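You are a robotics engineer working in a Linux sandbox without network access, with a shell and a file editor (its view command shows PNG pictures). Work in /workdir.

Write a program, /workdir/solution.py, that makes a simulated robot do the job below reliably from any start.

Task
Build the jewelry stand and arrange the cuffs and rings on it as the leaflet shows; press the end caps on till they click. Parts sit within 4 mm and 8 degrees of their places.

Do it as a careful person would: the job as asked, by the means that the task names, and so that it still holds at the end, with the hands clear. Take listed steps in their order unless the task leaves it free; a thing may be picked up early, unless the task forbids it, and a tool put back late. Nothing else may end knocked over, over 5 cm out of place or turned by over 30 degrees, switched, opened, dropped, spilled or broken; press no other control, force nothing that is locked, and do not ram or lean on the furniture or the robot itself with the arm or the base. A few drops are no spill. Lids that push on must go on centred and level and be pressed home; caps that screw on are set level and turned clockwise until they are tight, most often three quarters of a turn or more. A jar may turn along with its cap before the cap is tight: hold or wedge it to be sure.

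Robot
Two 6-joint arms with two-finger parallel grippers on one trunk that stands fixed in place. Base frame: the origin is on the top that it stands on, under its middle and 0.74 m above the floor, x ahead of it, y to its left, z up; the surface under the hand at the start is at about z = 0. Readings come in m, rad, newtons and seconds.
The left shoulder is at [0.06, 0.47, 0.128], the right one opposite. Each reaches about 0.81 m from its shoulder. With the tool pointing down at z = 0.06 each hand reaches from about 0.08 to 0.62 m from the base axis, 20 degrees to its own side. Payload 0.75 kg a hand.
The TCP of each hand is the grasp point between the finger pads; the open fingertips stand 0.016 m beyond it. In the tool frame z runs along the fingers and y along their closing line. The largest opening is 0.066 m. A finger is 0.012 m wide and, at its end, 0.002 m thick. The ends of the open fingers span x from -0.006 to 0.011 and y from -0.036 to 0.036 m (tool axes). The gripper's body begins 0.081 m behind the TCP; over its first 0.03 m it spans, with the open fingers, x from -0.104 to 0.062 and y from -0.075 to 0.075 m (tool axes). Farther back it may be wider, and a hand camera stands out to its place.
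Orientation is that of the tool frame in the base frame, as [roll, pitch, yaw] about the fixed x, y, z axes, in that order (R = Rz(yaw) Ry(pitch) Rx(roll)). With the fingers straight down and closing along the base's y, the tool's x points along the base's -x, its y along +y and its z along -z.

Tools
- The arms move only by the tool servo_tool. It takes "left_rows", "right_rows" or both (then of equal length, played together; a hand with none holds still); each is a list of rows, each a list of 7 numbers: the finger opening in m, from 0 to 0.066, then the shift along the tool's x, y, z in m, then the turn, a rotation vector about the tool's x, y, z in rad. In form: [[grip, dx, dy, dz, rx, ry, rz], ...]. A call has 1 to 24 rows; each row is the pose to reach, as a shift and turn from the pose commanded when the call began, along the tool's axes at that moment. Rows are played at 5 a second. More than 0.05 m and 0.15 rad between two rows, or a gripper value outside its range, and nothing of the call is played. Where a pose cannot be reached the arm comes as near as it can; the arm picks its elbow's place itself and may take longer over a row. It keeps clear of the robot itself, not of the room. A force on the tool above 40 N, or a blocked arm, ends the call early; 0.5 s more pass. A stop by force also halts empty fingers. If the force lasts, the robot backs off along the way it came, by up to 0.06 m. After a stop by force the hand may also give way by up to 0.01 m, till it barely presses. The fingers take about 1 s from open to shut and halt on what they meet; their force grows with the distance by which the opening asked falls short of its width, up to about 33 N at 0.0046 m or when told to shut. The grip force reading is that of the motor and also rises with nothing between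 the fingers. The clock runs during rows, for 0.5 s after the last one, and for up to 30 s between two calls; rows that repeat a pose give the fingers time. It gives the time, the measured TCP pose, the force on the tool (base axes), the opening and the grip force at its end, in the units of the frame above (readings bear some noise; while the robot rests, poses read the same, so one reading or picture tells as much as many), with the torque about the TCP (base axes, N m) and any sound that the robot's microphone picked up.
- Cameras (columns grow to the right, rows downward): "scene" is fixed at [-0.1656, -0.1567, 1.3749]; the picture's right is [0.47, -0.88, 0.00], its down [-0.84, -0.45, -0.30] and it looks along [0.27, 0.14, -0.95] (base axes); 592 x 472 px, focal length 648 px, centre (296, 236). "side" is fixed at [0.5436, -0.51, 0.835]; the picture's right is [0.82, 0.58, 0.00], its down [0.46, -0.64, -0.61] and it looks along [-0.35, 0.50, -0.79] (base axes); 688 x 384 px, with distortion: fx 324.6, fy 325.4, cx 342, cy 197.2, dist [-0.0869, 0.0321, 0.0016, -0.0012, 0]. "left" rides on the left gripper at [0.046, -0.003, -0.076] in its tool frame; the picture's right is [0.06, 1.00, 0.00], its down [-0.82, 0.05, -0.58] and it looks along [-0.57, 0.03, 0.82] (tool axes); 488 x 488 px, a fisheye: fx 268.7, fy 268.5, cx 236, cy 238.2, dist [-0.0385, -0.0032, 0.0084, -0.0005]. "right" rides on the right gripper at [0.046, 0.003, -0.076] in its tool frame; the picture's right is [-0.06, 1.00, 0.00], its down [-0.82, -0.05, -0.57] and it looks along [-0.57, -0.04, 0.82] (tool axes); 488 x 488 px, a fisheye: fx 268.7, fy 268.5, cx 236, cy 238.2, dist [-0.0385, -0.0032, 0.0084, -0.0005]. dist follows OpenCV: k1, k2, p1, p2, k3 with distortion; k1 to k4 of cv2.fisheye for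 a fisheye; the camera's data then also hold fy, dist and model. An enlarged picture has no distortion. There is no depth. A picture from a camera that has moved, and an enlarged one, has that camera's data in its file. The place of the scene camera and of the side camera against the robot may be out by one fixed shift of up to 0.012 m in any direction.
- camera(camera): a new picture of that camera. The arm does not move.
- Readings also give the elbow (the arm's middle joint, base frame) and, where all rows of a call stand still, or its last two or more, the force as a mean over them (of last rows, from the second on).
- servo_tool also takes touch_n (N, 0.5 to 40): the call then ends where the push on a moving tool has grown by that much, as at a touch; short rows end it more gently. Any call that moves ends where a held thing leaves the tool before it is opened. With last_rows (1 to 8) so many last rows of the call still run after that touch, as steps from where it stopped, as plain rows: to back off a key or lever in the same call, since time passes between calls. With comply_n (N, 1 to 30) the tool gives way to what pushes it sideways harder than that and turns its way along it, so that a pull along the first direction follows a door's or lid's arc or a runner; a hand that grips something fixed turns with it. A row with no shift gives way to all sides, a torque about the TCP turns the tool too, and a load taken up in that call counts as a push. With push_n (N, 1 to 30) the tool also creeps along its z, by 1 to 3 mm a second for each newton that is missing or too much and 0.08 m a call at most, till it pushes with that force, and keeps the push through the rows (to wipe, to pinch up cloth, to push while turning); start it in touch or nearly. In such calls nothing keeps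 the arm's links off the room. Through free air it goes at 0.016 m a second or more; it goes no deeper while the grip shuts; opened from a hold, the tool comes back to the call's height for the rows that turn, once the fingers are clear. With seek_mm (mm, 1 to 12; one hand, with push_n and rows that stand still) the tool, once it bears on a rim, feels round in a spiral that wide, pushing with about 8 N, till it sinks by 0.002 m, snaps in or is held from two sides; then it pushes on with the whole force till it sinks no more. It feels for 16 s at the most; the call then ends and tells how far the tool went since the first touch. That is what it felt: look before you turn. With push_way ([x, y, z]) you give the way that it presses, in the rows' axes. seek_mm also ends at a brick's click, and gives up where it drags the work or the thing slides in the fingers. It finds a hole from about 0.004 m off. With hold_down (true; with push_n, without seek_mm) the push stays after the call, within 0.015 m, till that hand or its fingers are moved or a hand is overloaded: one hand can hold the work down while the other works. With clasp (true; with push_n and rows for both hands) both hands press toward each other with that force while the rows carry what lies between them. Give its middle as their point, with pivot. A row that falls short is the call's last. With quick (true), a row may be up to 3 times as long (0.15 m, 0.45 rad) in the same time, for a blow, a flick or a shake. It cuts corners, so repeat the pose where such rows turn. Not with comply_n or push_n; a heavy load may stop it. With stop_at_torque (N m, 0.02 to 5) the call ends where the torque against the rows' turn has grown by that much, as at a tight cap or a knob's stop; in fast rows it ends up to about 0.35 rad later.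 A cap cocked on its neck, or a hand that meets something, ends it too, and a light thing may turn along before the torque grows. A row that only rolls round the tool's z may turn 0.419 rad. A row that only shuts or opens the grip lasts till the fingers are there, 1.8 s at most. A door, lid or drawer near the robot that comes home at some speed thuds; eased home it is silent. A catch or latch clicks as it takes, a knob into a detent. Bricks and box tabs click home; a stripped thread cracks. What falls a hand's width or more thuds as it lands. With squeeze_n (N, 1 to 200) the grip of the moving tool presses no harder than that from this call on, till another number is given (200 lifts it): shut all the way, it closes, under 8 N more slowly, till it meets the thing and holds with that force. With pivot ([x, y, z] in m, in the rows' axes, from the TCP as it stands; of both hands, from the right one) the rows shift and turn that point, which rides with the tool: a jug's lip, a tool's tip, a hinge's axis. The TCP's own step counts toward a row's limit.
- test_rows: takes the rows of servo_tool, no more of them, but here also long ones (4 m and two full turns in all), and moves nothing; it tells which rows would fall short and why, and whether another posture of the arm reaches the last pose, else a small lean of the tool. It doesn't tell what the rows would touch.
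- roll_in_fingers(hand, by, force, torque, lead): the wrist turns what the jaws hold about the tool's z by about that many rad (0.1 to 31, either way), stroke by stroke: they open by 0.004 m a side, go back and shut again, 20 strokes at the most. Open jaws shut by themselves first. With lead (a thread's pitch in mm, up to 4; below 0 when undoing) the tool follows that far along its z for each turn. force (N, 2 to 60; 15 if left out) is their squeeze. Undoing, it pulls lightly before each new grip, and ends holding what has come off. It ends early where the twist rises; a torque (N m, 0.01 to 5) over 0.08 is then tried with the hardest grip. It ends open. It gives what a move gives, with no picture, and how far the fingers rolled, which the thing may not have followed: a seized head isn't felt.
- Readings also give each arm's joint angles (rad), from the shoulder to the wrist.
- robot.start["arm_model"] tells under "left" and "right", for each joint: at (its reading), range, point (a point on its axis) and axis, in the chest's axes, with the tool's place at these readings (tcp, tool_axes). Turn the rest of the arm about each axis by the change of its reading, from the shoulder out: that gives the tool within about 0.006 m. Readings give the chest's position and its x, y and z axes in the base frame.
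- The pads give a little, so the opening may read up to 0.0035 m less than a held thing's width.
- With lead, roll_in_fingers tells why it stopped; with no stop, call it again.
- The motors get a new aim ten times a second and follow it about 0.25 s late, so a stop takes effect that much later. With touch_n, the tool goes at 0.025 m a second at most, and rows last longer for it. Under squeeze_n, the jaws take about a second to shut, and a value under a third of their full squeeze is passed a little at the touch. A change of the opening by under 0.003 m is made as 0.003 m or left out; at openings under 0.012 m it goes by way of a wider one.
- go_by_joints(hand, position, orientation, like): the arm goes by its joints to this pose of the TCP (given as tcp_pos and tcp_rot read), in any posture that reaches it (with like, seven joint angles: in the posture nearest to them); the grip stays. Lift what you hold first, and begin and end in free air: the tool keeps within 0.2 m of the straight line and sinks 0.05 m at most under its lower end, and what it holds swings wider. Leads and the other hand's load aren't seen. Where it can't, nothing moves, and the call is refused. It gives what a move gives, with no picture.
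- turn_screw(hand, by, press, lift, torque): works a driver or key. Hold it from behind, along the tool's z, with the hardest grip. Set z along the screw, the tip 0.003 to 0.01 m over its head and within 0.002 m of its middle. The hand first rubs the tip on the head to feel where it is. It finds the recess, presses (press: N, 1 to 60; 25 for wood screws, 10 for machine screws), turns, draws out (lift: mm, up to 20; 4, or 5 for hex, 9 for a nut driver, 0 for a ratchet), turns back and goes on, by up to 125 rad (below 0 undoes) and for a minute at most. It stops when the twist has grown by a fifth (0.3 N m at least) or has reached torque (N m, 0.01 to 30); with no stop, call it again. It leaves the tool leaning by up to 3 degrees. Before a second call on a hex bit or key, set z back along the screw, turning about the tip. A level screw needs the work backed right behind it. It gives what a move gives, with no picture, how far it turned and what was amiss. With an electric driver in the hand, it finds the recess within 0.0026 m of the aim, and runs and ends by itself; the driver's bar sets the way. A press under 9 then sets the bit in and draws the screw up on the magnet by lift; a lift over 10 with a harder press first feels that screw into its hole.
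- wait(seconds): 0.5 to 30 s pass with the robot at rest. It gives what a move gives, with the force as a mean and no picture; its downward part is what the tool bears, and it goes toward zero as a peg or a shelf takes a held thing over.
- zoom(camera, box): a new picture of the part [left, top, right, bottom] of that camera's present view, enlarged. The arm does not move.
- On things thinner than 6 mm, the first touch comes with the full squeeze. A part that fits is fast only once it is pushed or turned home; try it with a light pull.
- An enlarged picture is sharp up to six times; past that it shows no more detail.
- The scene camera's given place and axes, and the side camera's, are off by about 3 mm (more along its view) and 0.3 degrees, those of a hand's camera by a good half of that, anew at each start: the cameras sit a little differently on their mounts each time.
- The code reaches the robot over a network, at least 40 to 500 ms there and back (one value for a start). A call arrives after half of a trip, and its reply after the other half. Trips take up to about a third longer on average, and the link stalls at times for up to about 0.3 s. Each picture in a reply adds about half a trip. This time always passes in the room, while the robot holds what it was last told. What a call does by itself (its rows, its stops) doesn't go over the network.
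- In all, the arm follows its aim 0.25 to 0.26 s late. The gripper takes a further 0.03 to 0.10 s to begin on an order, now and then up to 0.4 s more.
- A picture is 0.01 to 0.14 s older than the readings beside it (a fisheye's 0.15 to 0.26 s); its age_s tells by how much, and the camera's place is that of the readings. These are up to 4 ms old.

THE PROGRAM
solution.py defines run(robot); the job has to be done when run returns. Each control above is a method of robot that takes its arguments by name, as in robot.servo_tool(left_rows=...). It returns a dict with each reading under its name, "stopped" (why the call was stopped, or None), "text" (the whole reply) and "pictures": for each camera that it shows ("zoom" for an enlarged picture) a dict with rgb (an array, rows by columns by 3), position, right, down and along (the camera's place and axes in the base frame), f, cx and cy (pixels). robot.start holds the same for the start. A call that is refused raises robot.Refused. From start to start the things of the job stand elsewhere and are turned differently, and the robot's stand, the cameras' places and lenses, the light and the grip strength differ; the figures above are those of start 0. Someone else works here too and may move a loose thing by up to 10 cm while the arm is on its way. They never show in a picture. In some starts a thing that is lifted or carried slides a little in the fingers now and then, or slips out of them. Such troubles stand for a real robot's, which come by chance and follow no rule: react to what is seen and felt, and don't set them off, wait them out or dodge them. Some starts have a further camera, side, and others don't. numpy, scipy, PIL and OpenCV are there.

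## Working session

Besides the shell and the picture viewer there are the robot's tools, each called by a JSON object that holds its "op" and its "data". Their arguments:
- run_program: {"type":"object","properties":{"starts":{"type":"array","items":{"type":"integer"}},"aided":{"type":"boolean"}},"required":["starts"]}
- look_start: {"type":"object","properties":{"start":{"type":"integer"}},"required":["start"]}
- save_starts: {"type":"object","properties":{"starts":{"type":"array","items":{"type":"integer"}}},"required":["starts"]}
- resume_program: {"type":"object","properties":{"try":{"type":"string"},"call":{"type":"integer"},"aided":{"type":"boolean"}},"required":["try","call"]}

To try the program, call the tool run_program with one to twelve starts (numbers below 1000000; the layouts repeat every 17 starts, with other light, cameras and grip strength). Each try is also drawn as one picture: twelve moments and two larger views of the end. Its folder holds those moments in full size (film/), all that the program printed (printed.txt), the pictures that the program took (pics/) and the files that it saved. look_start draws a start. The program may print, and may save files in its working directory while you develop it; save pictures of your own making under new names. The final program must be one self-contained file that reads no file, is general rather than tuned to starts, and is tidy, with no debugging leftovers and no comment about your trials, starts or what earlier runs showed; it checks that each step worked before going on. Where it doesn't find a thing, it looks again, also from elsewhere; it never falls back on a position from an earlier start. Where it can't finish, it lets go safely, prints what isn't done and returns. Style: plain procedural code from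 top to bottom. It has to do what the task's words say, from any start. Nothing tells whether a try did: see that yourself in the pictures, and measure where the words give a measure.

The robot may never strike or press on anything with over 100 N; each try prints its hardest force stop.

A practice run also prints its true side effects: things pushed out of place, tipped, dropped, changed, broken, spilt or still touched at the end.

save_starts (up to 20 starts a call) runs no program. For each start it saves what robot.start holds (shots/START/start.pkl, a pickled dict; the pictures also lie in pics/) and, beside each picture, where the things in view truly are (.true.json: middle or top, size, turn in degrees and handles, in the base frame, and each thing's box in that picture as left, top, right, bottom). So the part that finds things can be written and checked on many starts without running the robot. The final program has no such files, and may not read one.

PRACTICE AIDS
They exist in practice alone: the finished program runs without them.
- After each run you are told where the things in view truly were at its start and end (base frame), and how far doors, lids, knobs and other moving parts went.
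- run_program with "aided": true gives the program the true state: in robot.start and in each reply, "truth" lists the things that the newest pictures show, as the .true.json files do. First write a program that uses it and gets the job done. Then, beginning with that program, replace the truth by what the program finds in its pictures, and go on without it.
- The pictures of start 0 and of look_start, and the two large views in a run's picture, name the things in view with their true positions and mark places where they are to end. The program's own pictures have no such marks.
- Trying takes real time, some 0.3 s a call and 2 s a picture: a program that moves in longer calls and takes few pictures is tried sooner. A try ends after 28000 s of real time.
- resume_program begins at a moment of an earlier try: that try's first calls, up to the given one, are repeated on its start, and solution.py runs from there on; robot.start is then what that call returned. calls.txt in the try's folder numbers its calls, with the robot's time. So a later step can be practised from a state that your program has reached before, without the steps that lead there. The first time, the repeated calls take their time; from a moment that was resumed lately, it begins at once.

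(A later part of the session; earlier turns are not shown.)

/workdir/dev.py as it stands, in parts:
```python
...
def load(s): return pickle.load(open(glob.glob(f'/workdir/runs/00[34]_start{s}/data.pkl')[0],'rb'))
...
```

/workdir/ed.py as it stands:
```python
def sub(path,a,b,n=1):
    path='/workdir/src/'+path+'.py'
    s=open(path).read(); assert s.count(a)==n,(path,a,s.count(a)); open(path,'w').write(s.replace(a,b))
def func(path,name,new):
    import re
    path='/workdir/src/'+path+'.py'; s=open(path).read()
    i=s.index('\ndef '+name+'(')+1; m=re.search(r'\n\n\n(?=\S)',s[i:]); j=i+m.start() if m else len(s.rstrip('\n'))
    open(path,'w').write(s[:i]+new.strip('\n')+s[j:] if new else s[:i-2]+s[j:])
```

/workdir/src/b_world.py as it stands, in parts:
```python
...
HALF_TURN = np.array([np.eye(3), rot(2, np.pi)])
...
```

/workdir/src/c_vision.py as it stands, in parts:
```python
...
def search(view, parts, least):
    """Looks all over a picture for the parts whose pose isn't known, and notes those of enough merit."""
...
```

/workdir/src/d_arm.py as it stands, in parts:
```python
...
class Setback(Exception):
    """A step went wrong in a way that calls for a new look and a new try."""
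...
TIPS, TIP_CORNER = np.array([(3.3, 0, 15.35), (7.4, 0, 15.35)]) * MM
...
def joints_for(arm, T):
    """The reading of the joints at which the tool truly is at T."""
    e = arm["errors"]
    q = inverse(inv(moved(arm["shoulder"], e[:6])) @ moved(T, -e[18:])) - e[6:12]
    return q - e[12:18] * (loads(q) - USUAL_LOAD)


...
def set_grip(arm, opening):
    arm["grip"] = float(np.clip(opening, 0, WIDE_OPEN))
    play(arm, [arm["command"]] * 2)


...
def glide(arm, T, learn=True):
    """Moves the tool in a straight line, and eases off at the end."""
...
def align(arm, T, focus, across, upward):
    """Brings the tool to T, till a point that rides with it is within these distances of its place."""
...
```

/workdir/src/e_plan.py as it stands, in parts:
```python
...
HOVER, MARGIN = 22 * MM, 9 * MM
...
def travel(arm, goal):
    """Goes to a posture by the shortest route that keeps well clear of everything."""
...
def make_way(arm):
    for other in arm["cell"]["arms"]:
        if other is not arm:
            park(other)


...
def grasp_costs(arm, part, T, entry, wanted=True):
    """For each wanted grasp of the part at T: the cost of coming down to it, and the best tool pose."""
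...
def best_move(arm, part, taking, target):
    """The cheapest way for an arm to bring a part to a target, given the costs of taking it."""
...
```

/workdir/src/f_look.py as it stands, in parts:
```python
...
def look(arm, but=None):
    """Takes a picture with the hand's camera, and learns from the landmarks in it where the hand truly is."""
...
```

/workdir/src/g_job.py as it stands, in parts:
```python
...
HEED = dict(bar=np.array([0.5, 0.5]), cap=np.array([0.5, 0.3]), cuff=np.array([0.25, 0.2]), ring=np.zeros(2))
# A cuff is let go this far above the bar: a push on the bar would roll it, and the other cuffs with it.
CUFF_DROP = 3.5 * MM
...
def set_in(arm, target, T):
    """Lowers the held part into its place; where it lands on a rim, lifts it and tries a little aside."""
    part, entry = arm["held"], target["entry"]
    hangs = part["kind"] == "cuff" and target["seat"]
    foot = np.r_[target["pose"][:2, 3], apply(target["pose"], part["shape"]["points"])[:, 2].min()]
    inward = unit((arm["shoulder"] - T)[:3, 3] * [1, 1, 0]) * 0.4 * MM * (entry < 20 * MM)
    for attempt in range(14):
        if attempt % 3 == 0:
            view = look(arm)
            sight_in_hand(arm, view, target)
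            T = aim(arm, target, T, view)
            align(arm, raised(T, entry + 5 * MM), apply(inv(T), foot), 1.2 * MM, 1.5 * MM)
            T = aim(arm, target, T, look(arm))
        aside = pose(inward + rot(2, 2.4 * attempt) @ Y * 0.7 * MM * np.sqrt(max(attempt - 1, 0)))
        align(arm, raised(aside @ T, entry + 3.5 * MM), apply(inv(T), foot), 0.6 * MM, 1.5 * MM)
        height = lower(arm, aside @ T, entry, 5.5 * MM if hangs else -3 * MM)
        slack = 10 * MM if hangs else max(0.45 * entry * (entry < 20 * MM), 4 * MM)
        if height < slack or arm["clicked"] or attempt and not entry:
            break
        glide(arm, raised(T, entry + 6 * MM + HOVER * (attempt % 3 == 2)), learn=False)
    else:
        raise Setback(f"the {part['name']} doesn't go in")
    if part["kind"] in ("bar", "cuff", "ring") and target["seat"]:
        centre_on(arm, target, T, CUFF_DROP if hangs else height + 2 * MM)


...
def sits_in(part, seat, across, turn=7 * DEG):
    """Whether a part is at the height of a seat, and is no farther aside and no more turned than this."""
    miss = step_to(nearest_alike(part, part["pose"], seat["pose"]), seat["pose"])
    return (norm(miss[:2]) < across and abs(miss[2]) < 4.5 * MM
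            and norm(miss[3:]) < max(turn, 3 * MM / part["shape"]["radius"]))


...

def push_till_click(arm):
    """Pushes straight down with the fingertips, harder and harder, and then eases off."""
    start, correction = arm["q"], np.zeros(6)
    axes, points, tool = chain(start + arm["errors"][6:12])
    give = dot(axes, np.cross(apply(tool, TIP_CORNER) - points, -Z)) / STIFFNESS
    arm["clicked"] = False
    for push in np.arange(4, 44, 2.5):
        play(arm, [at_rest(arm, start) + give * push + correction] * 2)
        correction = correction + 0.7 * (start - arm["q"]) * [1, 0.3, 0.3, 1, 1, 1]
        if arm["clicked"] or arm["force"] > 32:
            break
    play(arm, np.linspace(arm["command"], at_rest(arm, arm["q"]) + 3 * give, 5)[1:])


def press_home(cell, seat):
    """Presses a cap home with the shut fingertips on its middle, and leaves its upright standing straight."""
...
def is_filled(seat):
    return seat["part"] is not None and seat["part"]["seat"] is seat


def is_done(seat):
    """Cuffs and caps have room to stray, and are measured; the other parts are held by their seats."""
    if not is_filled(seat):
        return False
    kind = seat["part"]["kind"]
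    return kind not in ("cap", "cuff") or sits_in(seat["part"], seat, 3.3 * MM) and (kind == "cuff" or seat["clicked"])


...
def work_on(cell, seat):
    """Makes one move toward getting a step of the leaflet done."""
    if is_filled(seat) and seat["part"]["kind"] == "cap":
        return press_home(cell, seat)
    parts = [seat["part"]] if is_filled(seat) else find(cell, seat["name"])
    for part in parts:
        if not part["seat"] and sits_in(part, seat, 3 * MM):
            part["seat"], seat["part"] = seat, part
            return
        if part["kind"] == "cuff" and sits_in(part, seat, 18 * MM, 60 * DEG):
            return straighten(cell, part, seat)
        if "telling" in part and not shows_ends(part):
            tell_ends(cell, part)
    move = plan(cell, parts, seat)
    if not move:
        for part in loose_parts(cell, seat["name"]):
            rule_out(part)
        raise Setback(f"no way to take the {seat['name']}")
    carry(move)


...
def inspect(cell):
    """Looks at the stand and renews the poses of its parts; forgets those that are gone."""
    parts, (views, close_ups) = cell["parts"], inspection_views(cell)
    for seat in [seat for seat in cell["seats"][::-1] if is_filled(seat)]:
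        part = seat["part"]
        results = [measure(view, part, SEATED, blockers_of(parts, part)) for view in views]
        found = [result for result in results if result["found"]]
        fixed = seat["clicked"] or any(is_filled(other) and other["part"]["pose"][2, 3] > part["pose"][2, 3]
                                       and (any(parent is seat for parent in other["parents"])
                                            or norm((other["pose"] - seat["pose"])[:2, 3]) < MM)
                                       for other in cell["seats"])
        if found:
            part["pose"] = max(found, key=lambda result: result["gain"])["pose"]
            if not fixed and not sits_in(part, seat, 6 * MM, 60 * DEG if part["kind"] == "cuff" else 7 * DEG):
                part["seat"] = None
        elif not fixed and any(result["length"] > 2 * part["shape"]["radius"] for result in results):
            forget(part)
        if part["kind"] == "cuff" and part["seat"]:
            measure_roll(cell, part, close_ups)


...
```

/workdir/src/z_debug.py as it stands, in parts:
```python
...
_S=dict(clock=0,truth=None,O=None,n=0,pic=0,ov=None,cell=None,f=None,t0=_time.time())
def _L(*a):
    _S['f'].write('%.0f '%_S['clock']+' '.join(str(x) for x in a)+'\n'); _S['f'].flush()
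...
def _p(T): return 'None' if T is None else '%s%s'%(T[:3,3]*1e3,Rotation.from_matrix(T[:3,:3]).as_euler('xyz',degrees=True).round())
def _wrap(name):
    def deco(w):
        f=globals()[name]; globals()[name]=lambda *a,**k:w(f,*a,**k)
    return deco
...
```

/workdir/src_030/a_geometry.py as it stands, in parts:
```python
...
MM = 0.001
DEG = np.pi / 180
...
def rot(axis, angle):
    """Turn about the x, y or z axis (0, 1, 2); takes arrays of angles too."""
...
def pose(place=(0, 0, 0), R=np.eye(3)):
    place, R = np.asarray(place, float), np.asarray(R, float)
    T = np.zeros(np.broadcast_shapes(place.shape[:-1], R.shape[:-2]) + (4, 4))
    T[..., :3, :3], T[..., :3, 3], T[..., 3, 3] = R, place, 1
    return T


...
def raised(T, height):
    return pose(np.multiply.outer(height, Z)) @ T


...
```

View /tmp/m.png

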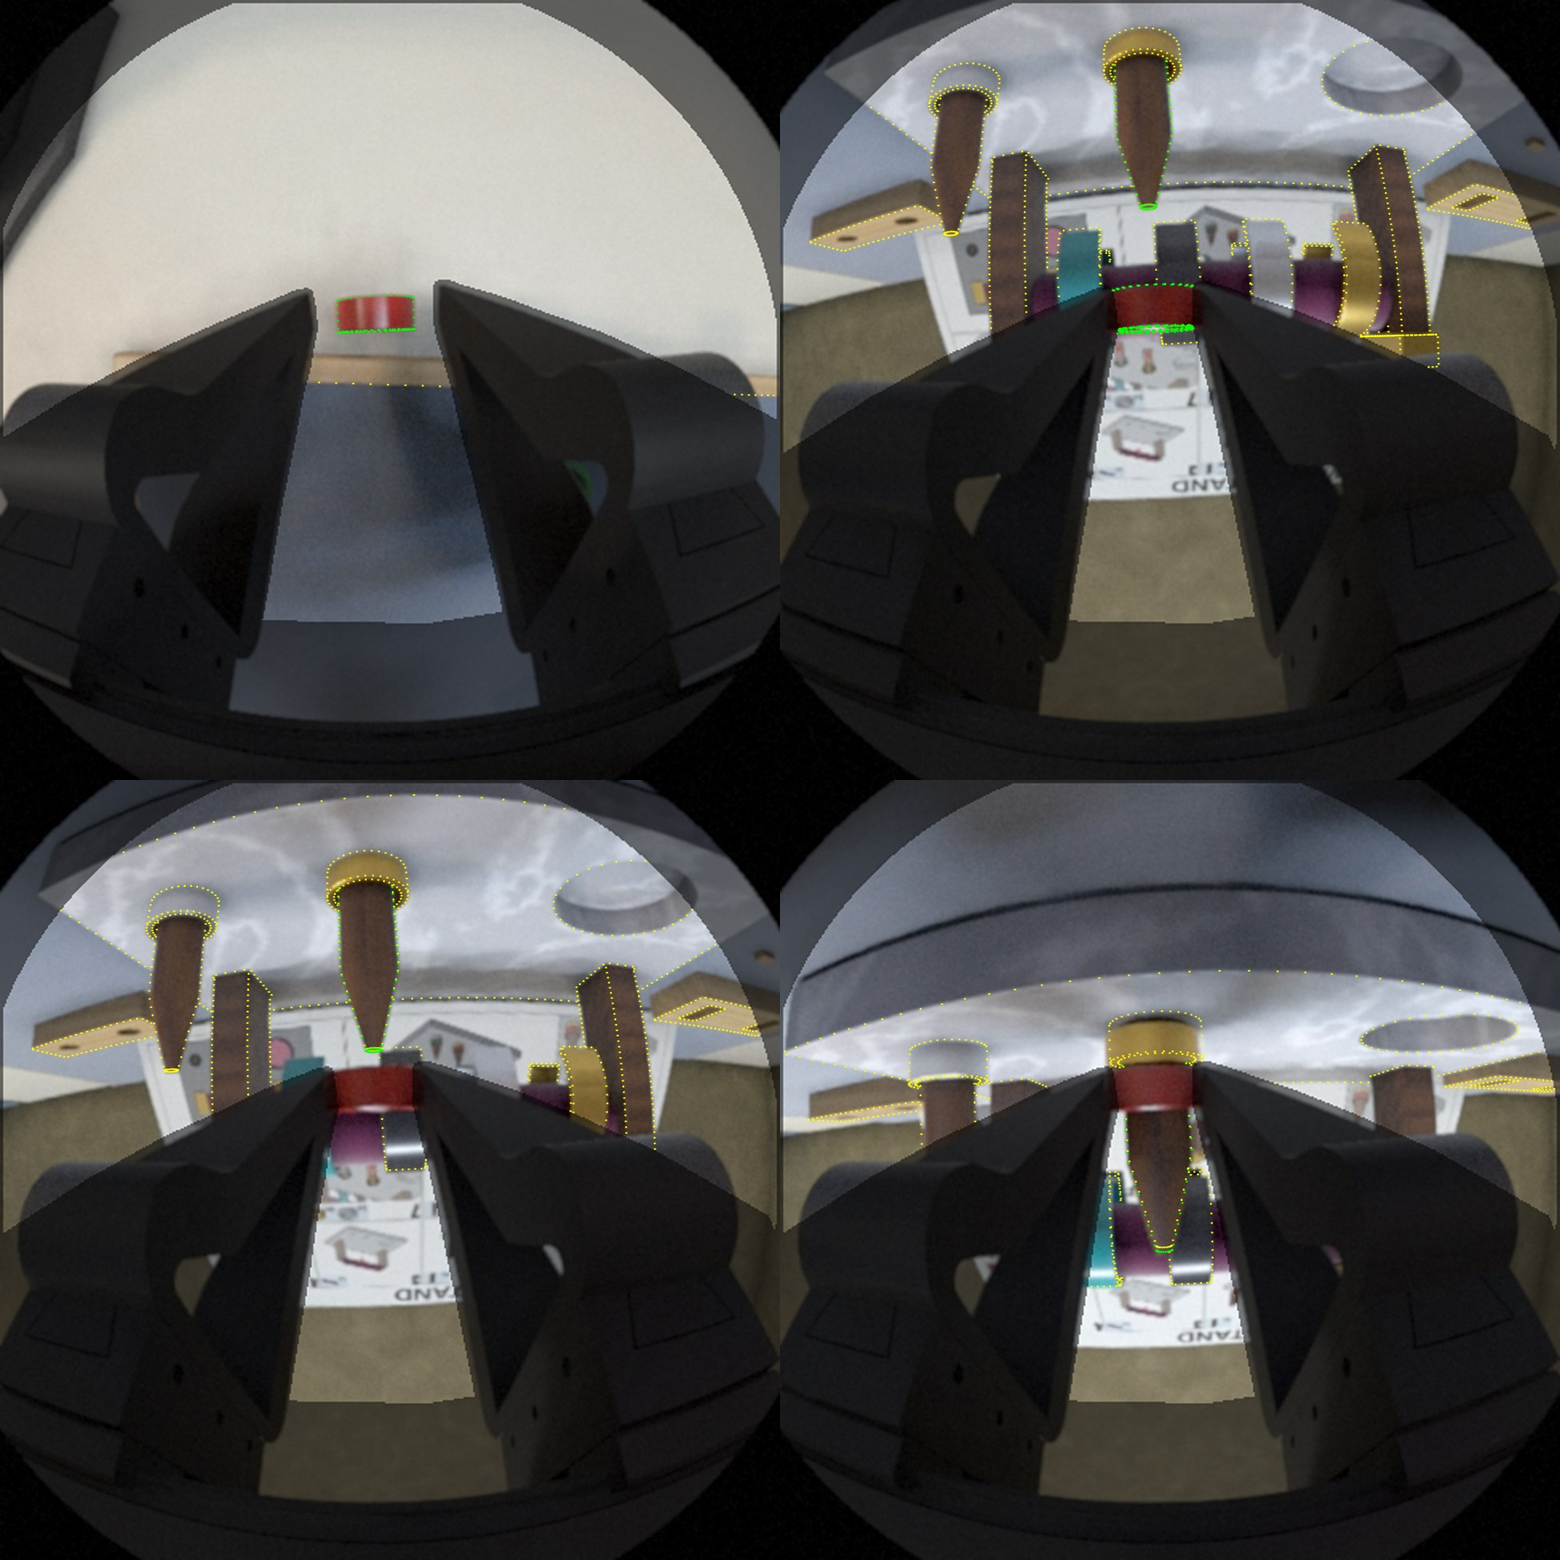

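```bash
cd /workdir && grep -a "inspect walnut cone" runs/03[12]*/log.txt | cut -c6-19,28-200 | awk '{$2="";$3="";$4="";print}' | cut -c1-190; awk '/PLAN 9[0-9][0-9] red ring/,/PUT red ring/' runs/032_start1078/log.txt | cut -c1-190 | tail -32
```

```text
031_start1054/1794    True 0.00/0.00/0 0.00/0.00/0 0.80/0.65/2 0.73/0.60/2 0.69/0.33/1 0.75/0.63/2 0.86/0.69/2 0.66/0.59/2 [ 0.6 0.7 -0.1] err[ 0.6 0.7 -0.1] tilt 0/0
031_start1054/1794    True 0.74/0.47/1 0.00/0.00/0 0.00/0.00/0 0.75/0.57/2 0.52/0.40/1 0.74/0.69/2 0.00/0.00/0 0.63/0.55/2 [-0.1 0. -0. ] err[-0.1 0. -0. ] tilt 0/0
031_start1060/1401    True 0.70/0.53/2 0.00/0.00/0 0.84/0.61/2 0.69/0.58/2 0.59/0.51/1 0.70/0.55/2 0.76/0.72/2 0.59/0.54/2 [-0. 0.4 -0.2] err[-0. 0.4 -0.2] tilt 0/0
031_start1060/1401    True 0.81/0.62/2 0.00/0.00/0 0.00/0.00/0 0.72/0.57/2 0.69/0.59/1 0.76/0.73/2 0.73/0.68/2 0.66/0.58/1 [-0.1 0.3 -0. ] err[-0.1 0.3 -0. ] tilt 0/0
031_start1060/1505    True 0.73/0.61/2 0.00/0.00/0 0.74/0.58/2 0.69/0.61/2 0.51/0.34/1 0.73/0.56/2 0.74/0.67/2 0.63/0.58/2 [-0.1 0.2 -0.2] err[-0.1 0.2 -0.2] tilt 0/0
031_start1060/1505    True 0.80/0.62/2 0.00/0.00/0 0.00/0.00/0 0.76/0.59/2 0.67/0.55/1 0.77/0.70/2 0.70/0.65/2 0.66/0.57/1 [-0.3 0.1 -0. ] err[-0.3 0.1 -0. ] tilt 0/0
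031_start1062/1460    True 0.69/0.51/2 0.00/0.00/0 0.77/0.58/2 0.69/0.53/2 0.54/0.31/1 0.65/0.51/1 0.80/0.72/2 0.63/0.57/2 [-0.1 0.5 0.1] err[-0.1 0.5 0.1] tilt 0/0
031_start1062/1460    True 0.78/0.64/2 0.00/0.00/0 0.00/0.00/0 0.70/0.55/2 0.75/0.63/1 0.00/0.00/0 0.82/0.78/2 0.76/0.70/2 [ 0.2 0.5 -0. ] err[ 0.2 0.5 -0. ] tilt 0/0
031_start1066/1540    True 0.00/0.00/0 0.00/0.00/0 0.79/0.64/2 0.69/0.55/2 0.46/0.32/1 0.79/0.74/2 0.79/0.74/2 0.63/0.52/2 [-0.1 -0.3 0. ] err[-0.1 -0.3 0. ] tilt 0/0
031_start1066/1540    True 0.56/0.47/2 0.00/0.00/0 0.00/0.00/0 0.76/0.57/2 0.65/0.52/2 0.76/0.69/2 0.76/0.68/2 0.66/0.54/2 [-0.5 -0.2 0. ] err[-0.5 -0.2 0. ] tilt 0/0
031_start1066/1671    True 0.24/0.09/1 0.00/0.00/0 0.83/0.60/2 0.72/0.60/2 0.30/0.17/1 0.79/0.74/2 0.76/0.72/2 0.60/0.53/2 [-0.1 -0.5 0. ] err[-0.1 -0.5 0. ] tilt 0/0
031_start1066/1671    True 0.57/0.49/2 0.00/0.00/0 0.00/0.00/0 0.76/0.62/2 0.65/0.50/1 0.77/0.72/2 0.76/0.69/2 0.67/0.57/1 [-0.5 -0.2 0.1] err[-0.5 -0.2 0.1] tilt 0/0
031_start1067/1434    True 0.24/0.10/0 0.00/0.00/0 0.73/0.62/2 0.67/0.47/2 0.69/0.56/1 0.76/0.72/2 0.71/0.66/2 0.62/0.55/2 [ 0.1 0.4 -0.1] err[ 0.1 0.4 -0.1] tilt 0/0
031_start1067/1434    True 0.66/0.50/2 0.00/0.00/0 0.00/0.00/0 0.74/0.55/2 0.58/0.54/1 0.75/0.70/2 0.77/0.72/2 0.61/0.51/2 [ 0.3 -0.2 -0.1] err[ 0.3 -0.2 -0.1] tilt 0/0
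031_start1068/1319    True 0.26/0.10/1 0.00/0.00/0 0.77/0.56/2 0.70/0.57/2 0.38/0.30/1 0.71/0.67/2 0.75/0.70/2 0.60/0.54/2 [-0.2 0.4 -0. ] err[-0.2 0.4 -0. ] tilt 0/0
031_start1068/1319    True 0.72/0.50/2 0.00/0.00/0 0.00/0.00/0 0.72/0.55/2 0.69/0.62/1 0.74/0.70/2 0.75/0.71/2 0.57/0.49/2 [-0.1 -0.1 -0.1] err[-0.1 -0.1 -0.1] tilt 0/0
031_start1068/1424    True 0.47/0.38/1 0.00/0.00/0 0.79/0.57/2 0.68/0.53/2 0.58/0.48/1 0.69/0.53/2 0.74/0.60/2 0.62/0.56/2 [-0.4 0. 0. ] err[-0.4 0. 0. ] tilt 0/0
031_start1068/1424    True 0.70/0.50/2 0.00/0.00/0 0.00/0.00/0 0.74/0.55/2 0.73/0.65/1 0.76/0.71/1 0.75/0.70/2 0.56/0.46/2 [-0.1 -0.2 -0.1] err[-0.1 -0.2 -0.1] tilt 0/0
031_start1069/1395    True 0.00/0.00/0 0.00/0.00/0 0.81/0.61/2 0.73/0.50/2 0.80/0.56/1 0.73/0.68/2 0.88/0.73/2 0.62/0.56/2 [ 0.1 0.3 -0.2] err[ 0.1 0.3 -0.2] tilt 0/0
031_start1069/1395    True 0.70/0.46/1 0.00/0.00/0 0.00/0.00/0 0.73/0.54/2 0.62/0.60/1 0.78/0.72/2 0.00/0.00/0 0.65/0.52/2 [-0.5 -0.2 0. ] err[-0.5 -0.2 0. ] tilt 0/1
031_start1070/1470    True 0.73/0.54/2 0.00/0.00/0 0.81/0.77/2 0.74/0.58/2 0.55/0.41/1 0.12/0.09/1 0.77/0.65/2 0.61/0.55/2 [-0.3 0. -0. ] err[-0.3 0. -0. ] tilt 0/0
031_start1070/1470    True 0.81/0.64/2 0.00/0.00/0 0.00/0.00/0 0.75/0.57/2 0.71/0.61/1 0.00/0.00/0 0.75/0.71/2 0.64/0.57/2 [ 0.3 0.3 -0.1] err[ 0.3 -0.7 -0.1] tilt 0/0
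031_start1071/1481    True 0.00/0.00/0 0.00/0.00/0 0.86/0.76/2 0.66/0.54/2 0.71/0.52/2 0.65/0.52/2 0.82/0.71/2 0.69/0.50/2 [ 1.4 -1. -1.4] err[ 1.4 -1. -1.4] tilt 0/0
031_start1071/1481    True 0.66/0.41/1 0.00/0.00/0 0.00/0.00/0 0.74/0.58/2 0.38/0.31/1 0.78/0.72/2 0.74/0.70/2 0.59/0.42/1 [-0.2 0.1 0. ] err[-0.2 0.1 0. ] tilt 0/0
031_start1072/1352    True 0.56/0.56/1 0.00/0.00/0 0.79/0.58/2 0.73/0.59/2 0.32/0.20/0 0.82/0.78/2 0.80/0.69/2 0.69/0.59/2 [ 0.2 0.4 -0. ] err[ 0.2 0.4 -0. ] tilt 0/0
031_start1072/1352    True 0.73/0.54/2 0.00/0.00/0 0.00/0.00/0 0.74/0.57/2 0.76/0.68/1 0.84/0.73/2 0.82/0.79/2 0.62/0.51/2 [ 0.3 0.6 -0. ] err[ 0.3 -0.4 -0. ] tilt 0/0
031_start1073/1721    True 0.16/0.08/0 0.00/0.00/0 0.79/0.63/2 0.71/0.51/2 0.50/0.36/1 0.75/0.58/2 0.71/0.61/2 0.64/0.58/2 [-0. -0. -0.1] err[-0. -0. -0.1] tilt 0/0
031_start1073/1721    True 0.61/0.48/2 0.00/0.00/0 0.00/0.00/0 0.74/0.55/2 0.64/0.53/1 0.78/0.69/2 0.72/0.66/2 0.65/0.56/1 [-0.1 0.2 0. ] err[-0.1 0.2 0. ] tilt 0/0
031_start1073/1844    True 0.11/0.04/0 0.00/0.00/0 0.77/0.56/2 0.72/0.53/2 0.51/0.43/1 0.73/0.55/2 0.78/0.74/2 0.66/0.57/2 [ 0.2 -0. -0.1] err[ 0.2 -0. -0.1] tilt 0/0
031_start1073/1844    True 0.62/0.48/2 0.00/0.00/0 0.00/0.00/0 0.72/0.56/2 0.65/0.54/1 0.79/0.71/2 0.74/0.69/2 0.63/0.55/1 [-0.1 0.1 0. ] err[-0.1 0.1 0. ] tilt 0/0
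031_start1074/1476    True 0.00/0.00/0 0.00/0.00/0 0.74/0.60/2 0.67/0.51/2 0.69/0.50/1 0.73/0.68/2 0.80/0.65/2 0.65/0.56/2 [ 0.1 0.6 -0.2] err[ 0.1 0.6 -0.2] tilt 0/0
031_start1074/1476    True 0.70/0.48/1 0.00/0.00/0 0.00/0.00/0 0.73/0.55/2 0.54/0.37/1 0.73/0.67/2 0.00/0.00/0 0.58/0.49/2 [0.1 0.1 0. ] err[0.1 0.1 0. ] tilt 0/0
032_start1075/1506    True 0.65/0.20/1 0.00/0.00/0 0.75/0.57/2 0.68/0.58/2 0.40/0.28/1 0.79/0.75/2 0.73/0.58/2 0.68/0.59/2 [-0.1 0.4 0. ] err[-0.1 0.4 0. ] tilt 0/0
032_start1075/1506    True 0.77/0.62/2 0.00/0.00/0 0.00/0.00/0 0.73/0.55/2 0.65/0.51/1 0.76/0.71/2 0.78/0.73/2 0.62/0.52/2 [0.1 0.5 0. ] err[0.1 0.5 0. ] tilt 0/0
032_start1075/1635    True 0.58/0.51/1 0.00/0.00/0 0.63/0.55/2 0.67/0.49/2 0.53/0.50/0 0.79/0.75/2 0.78/0.60/2 0.69/0.58/2 [-0. 0.5 0. ] err[-0. 0.5 0. ] tilt 0/0
032_start1075/1635    True 0.74/0.60/2 0.00/0.00/0 0.00/0.00/0 0.70/0.60/2 0.66/0.53/1 0.76/0.71/2 0.76/0.71/2 0.59/0.48/2 [0. 0.4 0. ] err[0. 0.4 0. ] tilt 0/0
032_start1075/1769    True 0.51/0.49/1 0.00/0.00/0 0.59/0.53/2 0.67/0.57/2 0.47/0.46/0 0.77/0.71/2 0.76/0.59/2 0.70/0.59/2 [-0.1 0.5 0.1] err[-0.1 0.5 0.1] tilt 0/0
032_start1075/1769    True 0.71/0.57/2 0.00/0.00/0 0.00/0.00/0 0.71/0.57/2 0.67/0.54/2 0.80/0.75/2 0.77/0.73/2 0.66/0.57/2 [-0. 0.6 0.1] err[-0. 0.6 0.1] tilt 0/0
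032_start1076/1454    True 0.25/0.07/1 0.00/0.00/0 0.76/0.57/2 0.64/0.44/2 0.66/0.42/1 0.80/0.77/2 0.80/0.67/2 0.74/0.59/2 [ 0.1 -0.1 -0.1] err[ 0.1 -0.1 -0.1] tilt 0/0
032_start1076/1454    True 0.66/0.51/2 0.00/0.00/0 0.00/0.00/0 0.78/0.56/2 0.54/0.46/1 0.76/0.72/2 0.77/0.73/2 0.59/0.47/2 [ 0.7 0.2 -0. ] err[ 0.7 0.2 -0. ] tilt 0/0
032_start1077/1407    True 0.71/0.52/2 0.00/0.00/0 0.79/0.60/2 0.66/0.58/2 0.62/0.47/1 0.77/0.60/2 0.79/0.64/2 0.65/0.59/2 [ 0.1 0.3 -0. ] err[ 0.1 0.3 -0. ] tilt 0/0
032_start1077/1407    True 0.76/0.58/2 0.00/0.00/0 0.00/0.00/0 0.75/0.58/2 0.71/0.64/1 0.75/0.70/2 0.77/0.72/2 0.60/0.50/2 [-0.2 0.4 0. ] err[-0.2 0.4 0. ] tilt 0/0
032_start1078/1766    True 0.00/0.00/0 0.00/0.00/0 0.69/0.39/2 0.61/0.41/2 0.67/0.58/1 0.78/0.74/2 0.83/0.79/2 0.73/0.63/2 [-0.1 -3. 0.3] err[-0.1 -1. 0.3] tilt 5/5
032_start1078/1766    True 0.68/0.44/1 0.00/0.00/0 0.00/0.00/0 0.73/0.56/2 0.50/0.46/1 0.82/0.74/2 0.83/0.80/2 0.59/0.47/2 [-0.8 -0.8 -0. ] err[-0.8 -0.8 -0. ] tilt 1/2
032_start1079/1611    True 0.74/0.62/2 0.00/0.00/0 0.80/0.60/2 0.68/0.52/2 0.59/0.25/1 0.79/0.69/1 0.82/0.79/2 0.73/0.60/2 [0. 0.2 0.1] err[0. 0.2 0.1] tilt 0/0
032_start1079/1611    True 0.80/0.60/2 0.00/0.00/0 0.00/0.00/0 0.78/0.58/2 0.79/0.72/1 0.00/0.00/0 0.84/0.81/2 0.73/0.66/2 [0.2 0.6 0. ] err[0.2 0.6 0. ] tilt 0/0
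032_start1080/1337    True 0.24/0.14/0 0.00/0.00/0 0.77/0.63/2 0.64/0.49/2 0.72/0.57/1 0.74/0.57/2 0.81/0.68/2 0.68/0.59/2 [-0.5 -0.2 0.1] err[-0.5 -0.2 0.1] tilt 0/0
032_start1080/1337    True 0.72/0.60/1 0.00/0.00/0 0.00/0.00/0 0.76/0.57/2 0.50/0.48/1 0.84/0.78/2 0.83/0.80/2 0.67/0.60/2 [-0.1 -0.1 0. ] err[-0.1 -0.1 0. ] tilt 0/0
032_start1081/1445    True 0.53/0.36/1 0.00/0.00/0 0.80/0.62/2 0.70/0.51/2 0.43/0.25/1 0.83/0.81/2 0.81/0.77/2 0.68/0.59/2 [ 0.2 -0.2 0. ] err[ 0.2 -0.2 0. ] tilt 0/0
032_start1081/1445    True 0.74/0.53/2 0.00/0.00/0 0.00/0.00/0 0.73/0.58/2 0.62/0.47/1 0.80/0.70/2 0.78/0.74/2 0.65/0.56/2 [ 0.1 0.2 -0. ] err[ 0.1 0.2 -0. ] tilt 0/0
032_start1082/1649    True 0.00/0.00/0 0.00/0.00/0 0.80/0.77/2 0.59/0.44/2 0.66/0.33/1 0.75/0.69/2 0.77/0.47/2 0.55/0.33/2 [-3.1 -0.5 -0.7] err[-0.1 -0.5 -1.7] tilt 6/8
032_start1082/1649    True 0.73/0.53/2 0.00/0.00/0 0.00/0.00/0 0.73/0.53/2 0.42/0.31/1 0.69/0.63/2 0.00/0.00/0 0.56/0.45/2 [ 0.2 0.3 -0.1] err[ 0.2 0.3 -0.1] tilt 0/0
032_start1083/1475    True 0.66/0.56/1 0.00/0.00/0 0.81/0.73/2 0.66/0.48/2 0.57/0.46/1 0.83/0.79/2 0.80/0.69/2 0.62/0.56/2 [-0.6 -0.1 0. ] err[-0.6 -0.1 0. ] tilt 0/0
032_start1083/1475    True 0.71/0.55/2 0.00/0.00/0 0.00/0.00/0 0.74/0.57/2 0.70/0.58/1 0.76/0.66/2 0.73/0.67/2 0.62/0.52/2 [-0.3 -0.1 -0. ] err[-0.3 -0.1 -0. ] tilt 0/0
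032_start1083/1592    True 0.31/0.23/1 0.00/0.00/0 0.79/0.61/2 0.71/0.60/2 0.55/0.37/1 0.80/0.76/2 0.84/0.81/2 0.63/0.56/2 [-0.6 -0.1 0. ] err[-0.6 -0.1 0. ] tilt 0/0
032_start1083/1592    True 0.73/0.53/2 0.00/0.00/0 0.00/0.00/0 0.74/0.57/2 0.60/0.45/1 0.78/0.74/2 0.75/0.69/2 0.64/0.54/2 [-0.3 -0.2 0. ] err[-0.3 -0.2 0. ] tilt 0/0
032_start1084/1346    True 0.00/0.00/0 0.00/0.00/0 0.74/0.64/2 0.66/0.50/2 0.72/0.56/1 0.78/0.72/2 0.82/0.78/2 0.69/0.58/2 [ 0. -0.3 0. ] err[ 0. -0.3 0. ] tilt 0/0
032_start1084/1346    True 0.84/0.47/1 0.00/0.00/0 0.00/0.00/0 0.76/0.56/2 0.61/0.60/1 0.72/0.61/2 0.68/0.59/2 0.67/0.54/2 [0.4 0.7 0. ] err[ 0.4 -0.3 0. ] tilt 1/2
032_start1085/1310    True 0.00/0.00/0 0.00/0.00/0 0.69/0.39/2 0.65/0.46/2 0.56/0.43/1 0.82/0.79/2 0.84/0.82/2 0.71/0.65/2 [-0.1 0.1 0. ] err[-0.1 0.1 0. ] tilt 0/0
032_start1085/1310    True 0.65/0.47/1 0.00/0.00/0 0.00/0.00/0 0.70/0.52/2 0.70/0.57/1 0.77/0.71/2 0.78/0.73/2 0.69/0.59/1 [0.2 0.2 0. ] err[0.2 0.2 0. ] tilt 0/0
032_start1086/1818    True 0.00/0.00/0 0.00/0.00/0 0.79/0.64/2 0.66/0.45/2 0.69/0.54/1 0.77/0.68/2 0.82/0.66/2 0.69/0.59/2 [-0.2 -0.1 -0. ] err[-0.2 -0.1 -0. ] tilt 0/0
032_start1086/1818    True 0.66/0.48/1 0.00/0.00/0 0.00/0.00/0 0.72/0.56/2 0.54/0.53/1 0.80/0.73/2 0.79/0.74/2 0.66/0.54/2 [-0.3 0.5 0. ] err[-0.3 0.5 0. ] tilt 0/0
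1519       glide 967 z101.6 miss [-0.2 -0.2 -0.6 -3.5  0.  -0.8] F [ 0.6  1.4 -0.6] sag [ 2.5 -6.9 -8.3 -1.4  5.4  1.8] band [1.1 1.1 1.1 1.7 2.  1. ]
1520       glide 968 z99.1 miss [ 1.3  0.5  1.1  6.2  0.9 -1. ] F [1.9 4.4 0.3] err[0.3 0.5 0.1] tilt 0/0
1521       glide 969 z96.6 miss [ 1.4  0.7  6.6  5.8 -1.3 -4.6] F [-3.4 -4.7 -0.5] err[0.5 0.7 0.1] tilt 0/0
1521   lower 969 47.6 of 44 [-40.5 -24.3  90.1][ 0. -0. 15.] err[0.5 0.7 0.1] tilt 0/0
1523       glide 970 z105.5 miss [ 0.3  2.6  5.4 11.2 -4.2  3.2] F [1.4 3.1 0.4] err[ 0.4  0.7 -0. ] tilt 1/0
1524       glide 971 z103.0 miss [ 0.1 -1.   3.8 -2.8  2.1 -5.6] F [-1.6 -4.  -1.4] sag [ 2.9 -6.7 -4.  -1.5 -0.4  0.8] band [1.  1.1 1.3 1.7 2.4 0.9]
1526       glide 972 z103.0 miss [ 0.1  0.3 -1.   0.9  2.   2.8] F [ 0.3 -0.5 -0.2] sag [ 3.1 -7.1 -4.3 -2.5  0.4  2. ] band [1.1 1.1 1.3 1.7 2.4 0.8]
1527       glide 973 z99.6 miss [-0.1 -0.5 -0.5 -2.5 -0.7  1.8] F [-0.9 -3.4 -1.1] err[-0.1  0.4  0.1] tilt 0/1
1528       glide 974 z97.1 miss [ 0.3  1.2 -0.1  2.  -2.  -1.4] F [-0.4  0.4 -0.9] err[ 0.4  0.2 -0. ] tilt 0/1
1529       glide 975 z94.6 miss [ 0.3  1.1 -0.4  3.9 -1.6 -0.5] F [-0.8 -1.  -0.8] err[0.3 0.1 0.2] tilt 0/1
1530       glide 976 z92.1 miss [-0.1  0.3  0.9 -0.4 -0.4 -1.1] F [-2.4 -3.2 -1. ] err[-0.1  0.3 -0. ] tilt 0/1
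1532       glide 977 z80.1 miss [ 0.1  0.2 -0.9 -2.2 -0.6 -1.4] F [-1.4 -2.2 -1.6] err[0.1 0.2 0.2] tilt 0/1
1534       glide 978 z68.1 miss [ 1.2 -0.6 -1.   1.4  1.4  0.1] F [-0.5 -0.1 -0.9] err[0.2 0.4 0. ] tilt 0/1
1535       glide 979 z56.5 miss [-1.   0.2  0.4  2.7 -3.4  1.8] F [-1.8 -1.7 -0.4] err[ 0.1  0.3 -0.1] tilt 0/1
1536       glide 980 z54.0 miss [-0.6  1.   2.6  5.9 -3.8  0.3] F [ 0.1  1.4 -0.5] err[ 0.5  0.1 -0.3] tilt 0/0
1538       glide 981 z51.5 miss [-0.5  2.   3.9 11.1 -4.8  1.4] F [0.2 0.6 0.2] err[-0.4  0.2 -0.5] tilt 1/0
1538   lower 981 -0.1 of 44 [-42.4 -22.8  42.5][ 1. -0. 15.] err[-0.4  0.2 -0.5] tilt 1/0
1539       glide 982 z57.5 miss [-0.6  1.6  1.7  5.3 -1.  -0.3] F [ 0.1 -0.6 -0.6] err[0.5 0.7 0.1] tilt 0/1
1540   look 984 r sup 0.76 len 0.32  corr [-2.3  1.   0.7] [-0.1  0.2  0.1] rest [-0.   0.3  0.3  0.5 -2.2 -1.6]
1540   aim 0.57 goal [0. 0. 0.] err[0.6 0.5 0.1] tilt 0/1
1541       glide 985 z57.5 miss [ 0.8  2.   2.8  7.9 -5.7  1. ] F [0.9 2.6 0.2] sag [ 2.8 -6.8 -1.9 -1.9  1.   1.9] band [1.1 1.1 1.2 1.6 2.4 0.8]
1543       glide 986 z57.5 miss [-1.6 -2.  -1.5 -9.   4.3 -2.1] F [-1.4 -3.  -1.1] sag [ 2.5 -6.5 -4.  -1.8 -0.8  1. ] band [1.1 1.1 1.1 1.6 2.3 0.8]
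1544       glide 987 z57.5 miss [ 0.5  1.5  1.5  5.4 -3.1  0.8] F [-0.7 -2.  -0.7] sag [ 2.3 -6.6 -2.2 -1.6 -0.4  1. ] band [1.2 1.1 1.  1.6 2.3 0.8]
1545       glide 988 z57.5 miss [-1.1 -1.  -0.4 -2.9  3.5 -0.2] F [-1.9 -3.6 -1.1] sag [ 2.1 -5.8 -3.9 -2.3 -0.9  1. ] band [1.2 1.1 0.9 1.6 2.2 0.8]
1546       glide 989 z57.5 miss [-0.3  0.8 -2.3  7.2 -1.6  1.8] F [1.9 5.9 1.1] sag [ 2.  -5.1 -8.1 -2.8  5.   0.8] band [1.2 1.1 1.2 1.7 1.9 0.8]
1548       glide 990 z57.5 miss [-0.8  0.4  1.8  0.4  2.  -1.1] F [-0.3 -1.  -0.6] sag [ 1.7 -4.8 -6.3 -3.5  2.8  0.5] band [1.2 1.1 1.1 1.8 1.7 0.8]
1549       glide 991 z57.5 miss [ 0.6 -2.1 -1.3 -4.6  1.3 -0.3] F [-0.1 -0.7  0.2] sag [ 2.5 -4.  -9.3 -3.2  3.4  1.1] band [1.1 1.1 0.9 1.7 1.6 0.8]
1550     grip 30.9 -> 30.8 0.0
1552       glide 993 z79.1 miss [-0.2  0.1  0.8 -0.7  1.6 -0.4] F [-1.6 -2.5 -1.1] 
1553   look 995 r sup 0.75 len 0.39  corr [-1.1  2.1 -1.2] [ 0.   0.1 -0.1] rest [-0.   0.2  0.2  1.5 -3.8 -0.1]
1553   sight 995 red ring 0.52/0.37 0.66/0.55 0.52/0.37 moved [-0.7 -0.9  0.  -0.   0.1 -0. ] [-42.1 -28.1  42.5][-0.  0. 15.] err[-0.1 -0.1 -0.5] tilt 0/0
1553 PUT red ring seated [-42.1 -28.1  42.5][-0.  0. 15.]
```

```bash
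cd /workdir && grep -ah "^[0-9]* PLAN" runs/03[12]*/log.txt | grep -a tilts | sed 's/VIA .* w/VIA w/' | awk '{print $5,$9,$12,$13}' | sort | uniq -c | awk '$4>35||$5>35'
```

```text
      1 cap direct 28 40
      5 cap direct 40 40
      1 cone direct 40 50
      2 cuff direct 30 60
      1 cuff direct 40 40
      1 cuff direct 40 50
      1 cuff direct 50 40
      1 ring direct 29 60
      1 ring direct 50 40
      3 upright direct 29 60
      5 upright direct 30 60
      1 upright direct 39 50
      2 upright direct 40 40
      2 upright direct 40 50
      1 upright direct 44 50
      2 upright direct 49 40
      4 upright direct 50 50
```

```bash
cd /workdir && cat > vt.py <<'E'
import glob,pickle,numpy as np,re,sys
rows=[]
for r in sorted(glob.glob('/workdir/runs/03[0-9]*')):
    try: L=open(r+'/log.txt',errors='ignore').read().split('\n')
    except: continue
    cur=None
    for l in L:
        w=l.split()
        if len(w)>2 and w[1]=='PLAN': cur=dict(run=r[-13:],name=w[4],low=0,vt=None,direct='direct' in l)
        if cur is None or len(w)<2: continue
        if w[1]=='inhand' and cur['vt'] is None:
            d=pickle.load(open(f'{r}/ov/{int(w[2]):03d}.pkl','rb')); cur['vt']=np.degrees(np.arccos(-d['tool'][2,:3]@[-.425,0,.905]))
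            m=re.search(r'err\[(.*?)\]',l); cur['err']=np.array(m.group(1).split(),float) if m else np.zeros(3)
        if w[1]=='lower': cur['low']+=1
        if w[1]=='PUT':
            if cur['direct'] and cur['vt']: rows.append(cur)
            cur=None
for c in sorted(rows,key=lambda c:-c['vt'])[:40]: print(c['run'],c['name'],'%.0f'%c['vt'],c['low'],c['err'])
for a,b in((0,30),(30,45),(45,60),(60,95)):
    s=[c for c in rows if a<=c['vt']<b]; print(a,b,len(s),np.mean([c['low'] for c in s]),np.percentile([np.linalg.norm(c['err'][:2]) for c in s],[50,90,99]))
E
python3 vt.py
```

```text
031_start1070 upright 85 1 [-0.2 -0.6  0.3]
032_start1076 upright 85 1 [ 0.6  1.1 -0.6]
031_start1074 upright 85 1 [-0.5 -0.2 -0.1]
032_start1083 upright 85 1 [ 1.2 -0.4  0.2]
030_start1059 upright 85 1 [0.3 1.3 0.3]
030_start1056 upright 85 1 [-0.2 -0.2  0.8]
032_start1082 ring 85 1 [ 3.9 -0.2 -0.2]
030_start1065 ring 75 1 [ 0.4  0.2 -0.5]
031_start1060 upright 75 3 [0.3 0.1 1.7]
030_start1062 upright 75 2 [-0.3 -1.5 -0. ]
030_start1057 upright 75 1 [-0.3 -1.1  0.7]
031_start1062 upright 75 1 [-0.9 -0.8  0.5]
032_start1077 upright 75 1 [ 0.8 -0.1  1.2]
030_start1060 upright 75 4 [ 0.3 -0.4  1.8]
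032_start1079 upright 75 1 [-0.3 -0.   0.1]
031_start1072 upright 75 1 [ 0.4 -0.5  1. ]
030_start1055 upright 74 1 [ 0.7 -0.3  0.4]
031_start1066 cap 65 1 [-0.8 -0.1  0.9]
032_start1085 upright 65 1 [ 0.3 -0.3  0.6]
031_start1067 cuff 65 1 [0.5 0.6 2. ]
031_start1068 upright 64 1 [ 0.4 -0.4  1.4]
030_start1059 dish 55 1 [ 2.1  0.3 -1.4]
032_start1076 dish 55 1 [ 1.9  1.5 -0.7]
030_start1065 cuff 55 1 [ 0.5 -0.5  0.1]
031_start1054 cuff 55 1 [-0.4 -0.7  1. ]
032_start1076 upright 55 1 [-0.  -0.9 -0.2]
031_start1074 upright 55 1 [ 0.4 -0.8 -0.3]
030_start1064 cuff 55 1 [ 0.1 -1.3  1.2]
031_start1068 cuff 55 1 [-0.5 -1.   1.2]
032_start1081 cuff 55 1 [ 0.3 -1.3  1.3]
031_start1069 upright 55 1 [ 0.4 -0.2  0.1]
030_start1057 upright 55 1 [ 0.5 -0.5  0.2]
031_start1073 cuff 55 1 [-0.5 -0.8  1.6]
030_start1059 upright 55 3 [ 0.3 -0.6 -0.3]
030_start1058 cuff 55 1 [-0.7  0.1  1. ]
032_start1075 cuff 55 1 [-0.4 -1.   0.8]
032_start1082 cuff 55 1 [-0.2 -0.9  0.7]
032_start1080 upright 55 1 [-0.5 -0.6 -0.1]
032_start1085 cuff 55 1 [-0.5 -1.3  1.3]
030_start1054 cuff 55 1 [ 0.2 -0.8  0.4]
0 30 374 1.36096256684492 [0.56568542 1.19695422 1.95975649]
30 45 150 1.2733333333333334 [0.82462113 1.60405491 2.61584161]
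45 60 41 1.146341463414634 [0.86023253 1.5        2.30097435]
60 95 21 1.2857142857142858 [0.76157731 1.33416641 3.43004104]
```

```bash
cd /workdir && cat ed.py res.sh build.sh && cp -r src src_032 && cat > e3.py <<'E'
from ed import *
sub('g_job','''# A cuff is let go this far above the bar''','''# The parts that have room to stray in their seats, and how far their middles may be from their places.
LEEWAY = dict(cap=3.3 * MM, cuff=3.3 * MM, cone=2.3 * MM)
# A cuff is let go this far above the bar''')
sub('g_job','''    """Lowers the held part into its place; where it lands on a rim, lifts it and tries a little aside."""
    part, entry = arm["held"], target["entry"]
    hangs = part["kind"] == "cuff" and target["seat"]
''','''    """Lowers the held part into its place; where it lands on a rim, lifts it and tries a little aside.

    Cuffs and rings stop just short of their places, so that they don't push what they go onto.
    """
    part, entry = arm["held"], target["entry"]
    hangs = part["kind"] in ("cuff", "ring") and target["seat"]
''')
sub('g_job','''("bar", "cuff", "ring") and target["seat"]''','''("bar", "cuff") and target["seat"]''')
sub('g_job','''def push_till_click(arm):''','''def stand_straight(cell, seat):
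    """Pinches a leaning cone above its rings, with one finger on the side that it leans to."""
    cone, (x, y, _) = seat["part"], seat["part"]["pose"][:3, 2]
    top = dict(pose=raised(seat["pose"], 8 * MM) @ pose(R=rot(2, np.arctan2(-x, y))), entry=0)
    cone["pose"] = seat["pose"].copy()
    two_sided = dict(cone, same=HALF_TURN)
    moves = [best_move(arm, two_sided, grasp_costs(arm, two_sided, top["pose"], 0), top) for arm in cell["arms"]]
    move = min(moves, key=lambda move: move["cost"])
    if not np.isfinite(move["cost"]):
        raise Setback("no way to straighten the cone")
    arm, T, opening = move["arm"], move["take"], move["width"] + 2 * MARGIN
    make_way(arm)
    arm["grip"] = opening
    travel(arm, joints_for(arm, raised(T, 2.5 * HOVER)))
    for height in (HOVER, 0):
        look(arm, cone)
        align(arm, raised(T, height), TIPS, 0.7 * MM, 1.5 * MM)
    set_grip(arm, 0)
    set_grip(arm, opening)
    glide(arm, raised(T, 2.5 * HOVER), learn=False)


def push_till_click(arm):''')
func('g_job','is_done','''def is_done(seat):
    """Parts that have room to stray are measured; the others are held by their seats."""
    if not is_filled(seat):
        return False
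    kind = seat["part"]["kind"]
    return kind not in LEEWAY or sits_in(seat["part"], seat, LEEWAY[kind]) and (kind != "cap" or seat["clicked"])
''')
sub('g_job','''        return press_home(cell, seat)
''','''        return press_home(cell, seat)
    if is_filled(seat) and seat["part"]["kind"] == "cone":
        return stand_straight(cell, seat)
''')
sub('g_job','''            if not fixed and not sits_in(part, seat, 6 * MM, 60 * DEG if part["kind"] == "cuff" else 7 * DEG):''',
'''            if not fixed and not sits_in(part, seat, 6 * MM, dict(cuff=60, cone=15).get(part["kind"], 7) * DEG):''')
E
python3 e3.py && cat >> src/z_debug.py <<'E'
@_wrap('stand_straight')
def _(f,cell,seat):
    _L('PLAN',_S['n'],'a','PINCH','-',_p(seat['part']['pose'])); f(cell,seat)
E
ls runs/032_start1082/ov/state*; ./build.sh z_debug
```

```text
def sub(path,a,b,n=1):
    path='/workdir/src/'+path+'.py'
    s=open(path).read(); assert s.count(a)==n,(path,a,s.count(a)); open(path,'w').write(s.replace(a,b))
def func(path,name,new):
    import re
    path='/workdir/src/'+path+'.py'; s=open(path).read()
    i=s.index('\ndef '+name+'(')+1; m=re.search(r'\n\n\n(?=\S)',s[i:]); j=i+m.start() if m else len(s.rstrip('\n'))
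    open(path,'w').write(s[:i]+new.strip('\n')+s[j:] if new else s[:i-2]+s[j:])
#!/bin/bash
# res.sh run call [stop-seat] : build solution.py to go on from a dumped state
./build.sh z_debug $4; echo "_STATE='$(base64 -w0 runs/$1/ov/state$(printf %04d $2).pkl)'; _STOP=${3:-0}" >> solution.py
#!/bin/bash
# build.sh [extra pieces...]
cd /workdir/src; cat a_geometry.py b_world.py c_vision.py d_arm.py e_plan.py f_look.py g_job.py $(for p in "$@"; do echo $p.py; done) > ../solution.py; cd ..; python3 -m py_compile solution.py && wc -l solution.py
runs/032_start1082/ov/state0067.pkl
runs/032_start1082/ov/state0108.pkl
runs/032_start1082/ov/state0143.pkl
runs/032_start1082/ov/state0183.pkl
runs/032_start1082/ov/state0215.pkl
runs/032_start1082/ov/state0245.pkl
runs/032_start1082/ov/state0284.pkl
runs/032_start1082/ov/state0311.pkl
runs/032_start1082/ov/state0350.pkl
runs/032_start1082/ov/state0398.pkl
runs/032_start1082/ov/state0447.pkl
runs/032_start1082/ov/state0495.pkl
runs/032_start1082/ov/state0538.pkl
runs/032_start1082/ov/state0569.pkl
runs/032_start1082/ov/state0606.pkl
runs/032_start1082/ov/state0647.pkl
runs/032_start1082/ov/state0685.pkl
runs/032_start1082/ov/state0731.pkl
runs/032_start1082/ov/state0768.pkl
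runs/032_start1082/ov/state0808.pkl
2178 solution.py
```

```bash
cd /workdir && cat > e3.py <<'E'
from ed import *
sub('g_job','''    cone, (x, y, _) = seat["part"], seat["part"]["pose"][:3, 2]
''','''    cone = seat["part"]
    x, y = (cone["pose"] - seat["pose"])[:2, 3]
''')
E
python3 e3.py && ./res.sh 032_start1082 808 0; sed -n 800,812p runs/032_start1082/calls.txt | cut -c1-100
```

```text
2179 solution.py
800 1560.6 s servo_tool
801 1562.3 s servo_tool
802 1563.9 s servo_tool
803 1565.5 s servo_tool
804 1567.1 s servo_tool
805 1569.0 s servo_tool
806 1571.4 s servo_tool
807 1572.8 s wait
808 1573.3 s camera
809 1578.1 s servo_tool
810 1579.6 s wait
811 1580.0 s camera
812 1580.8 s zoom
```

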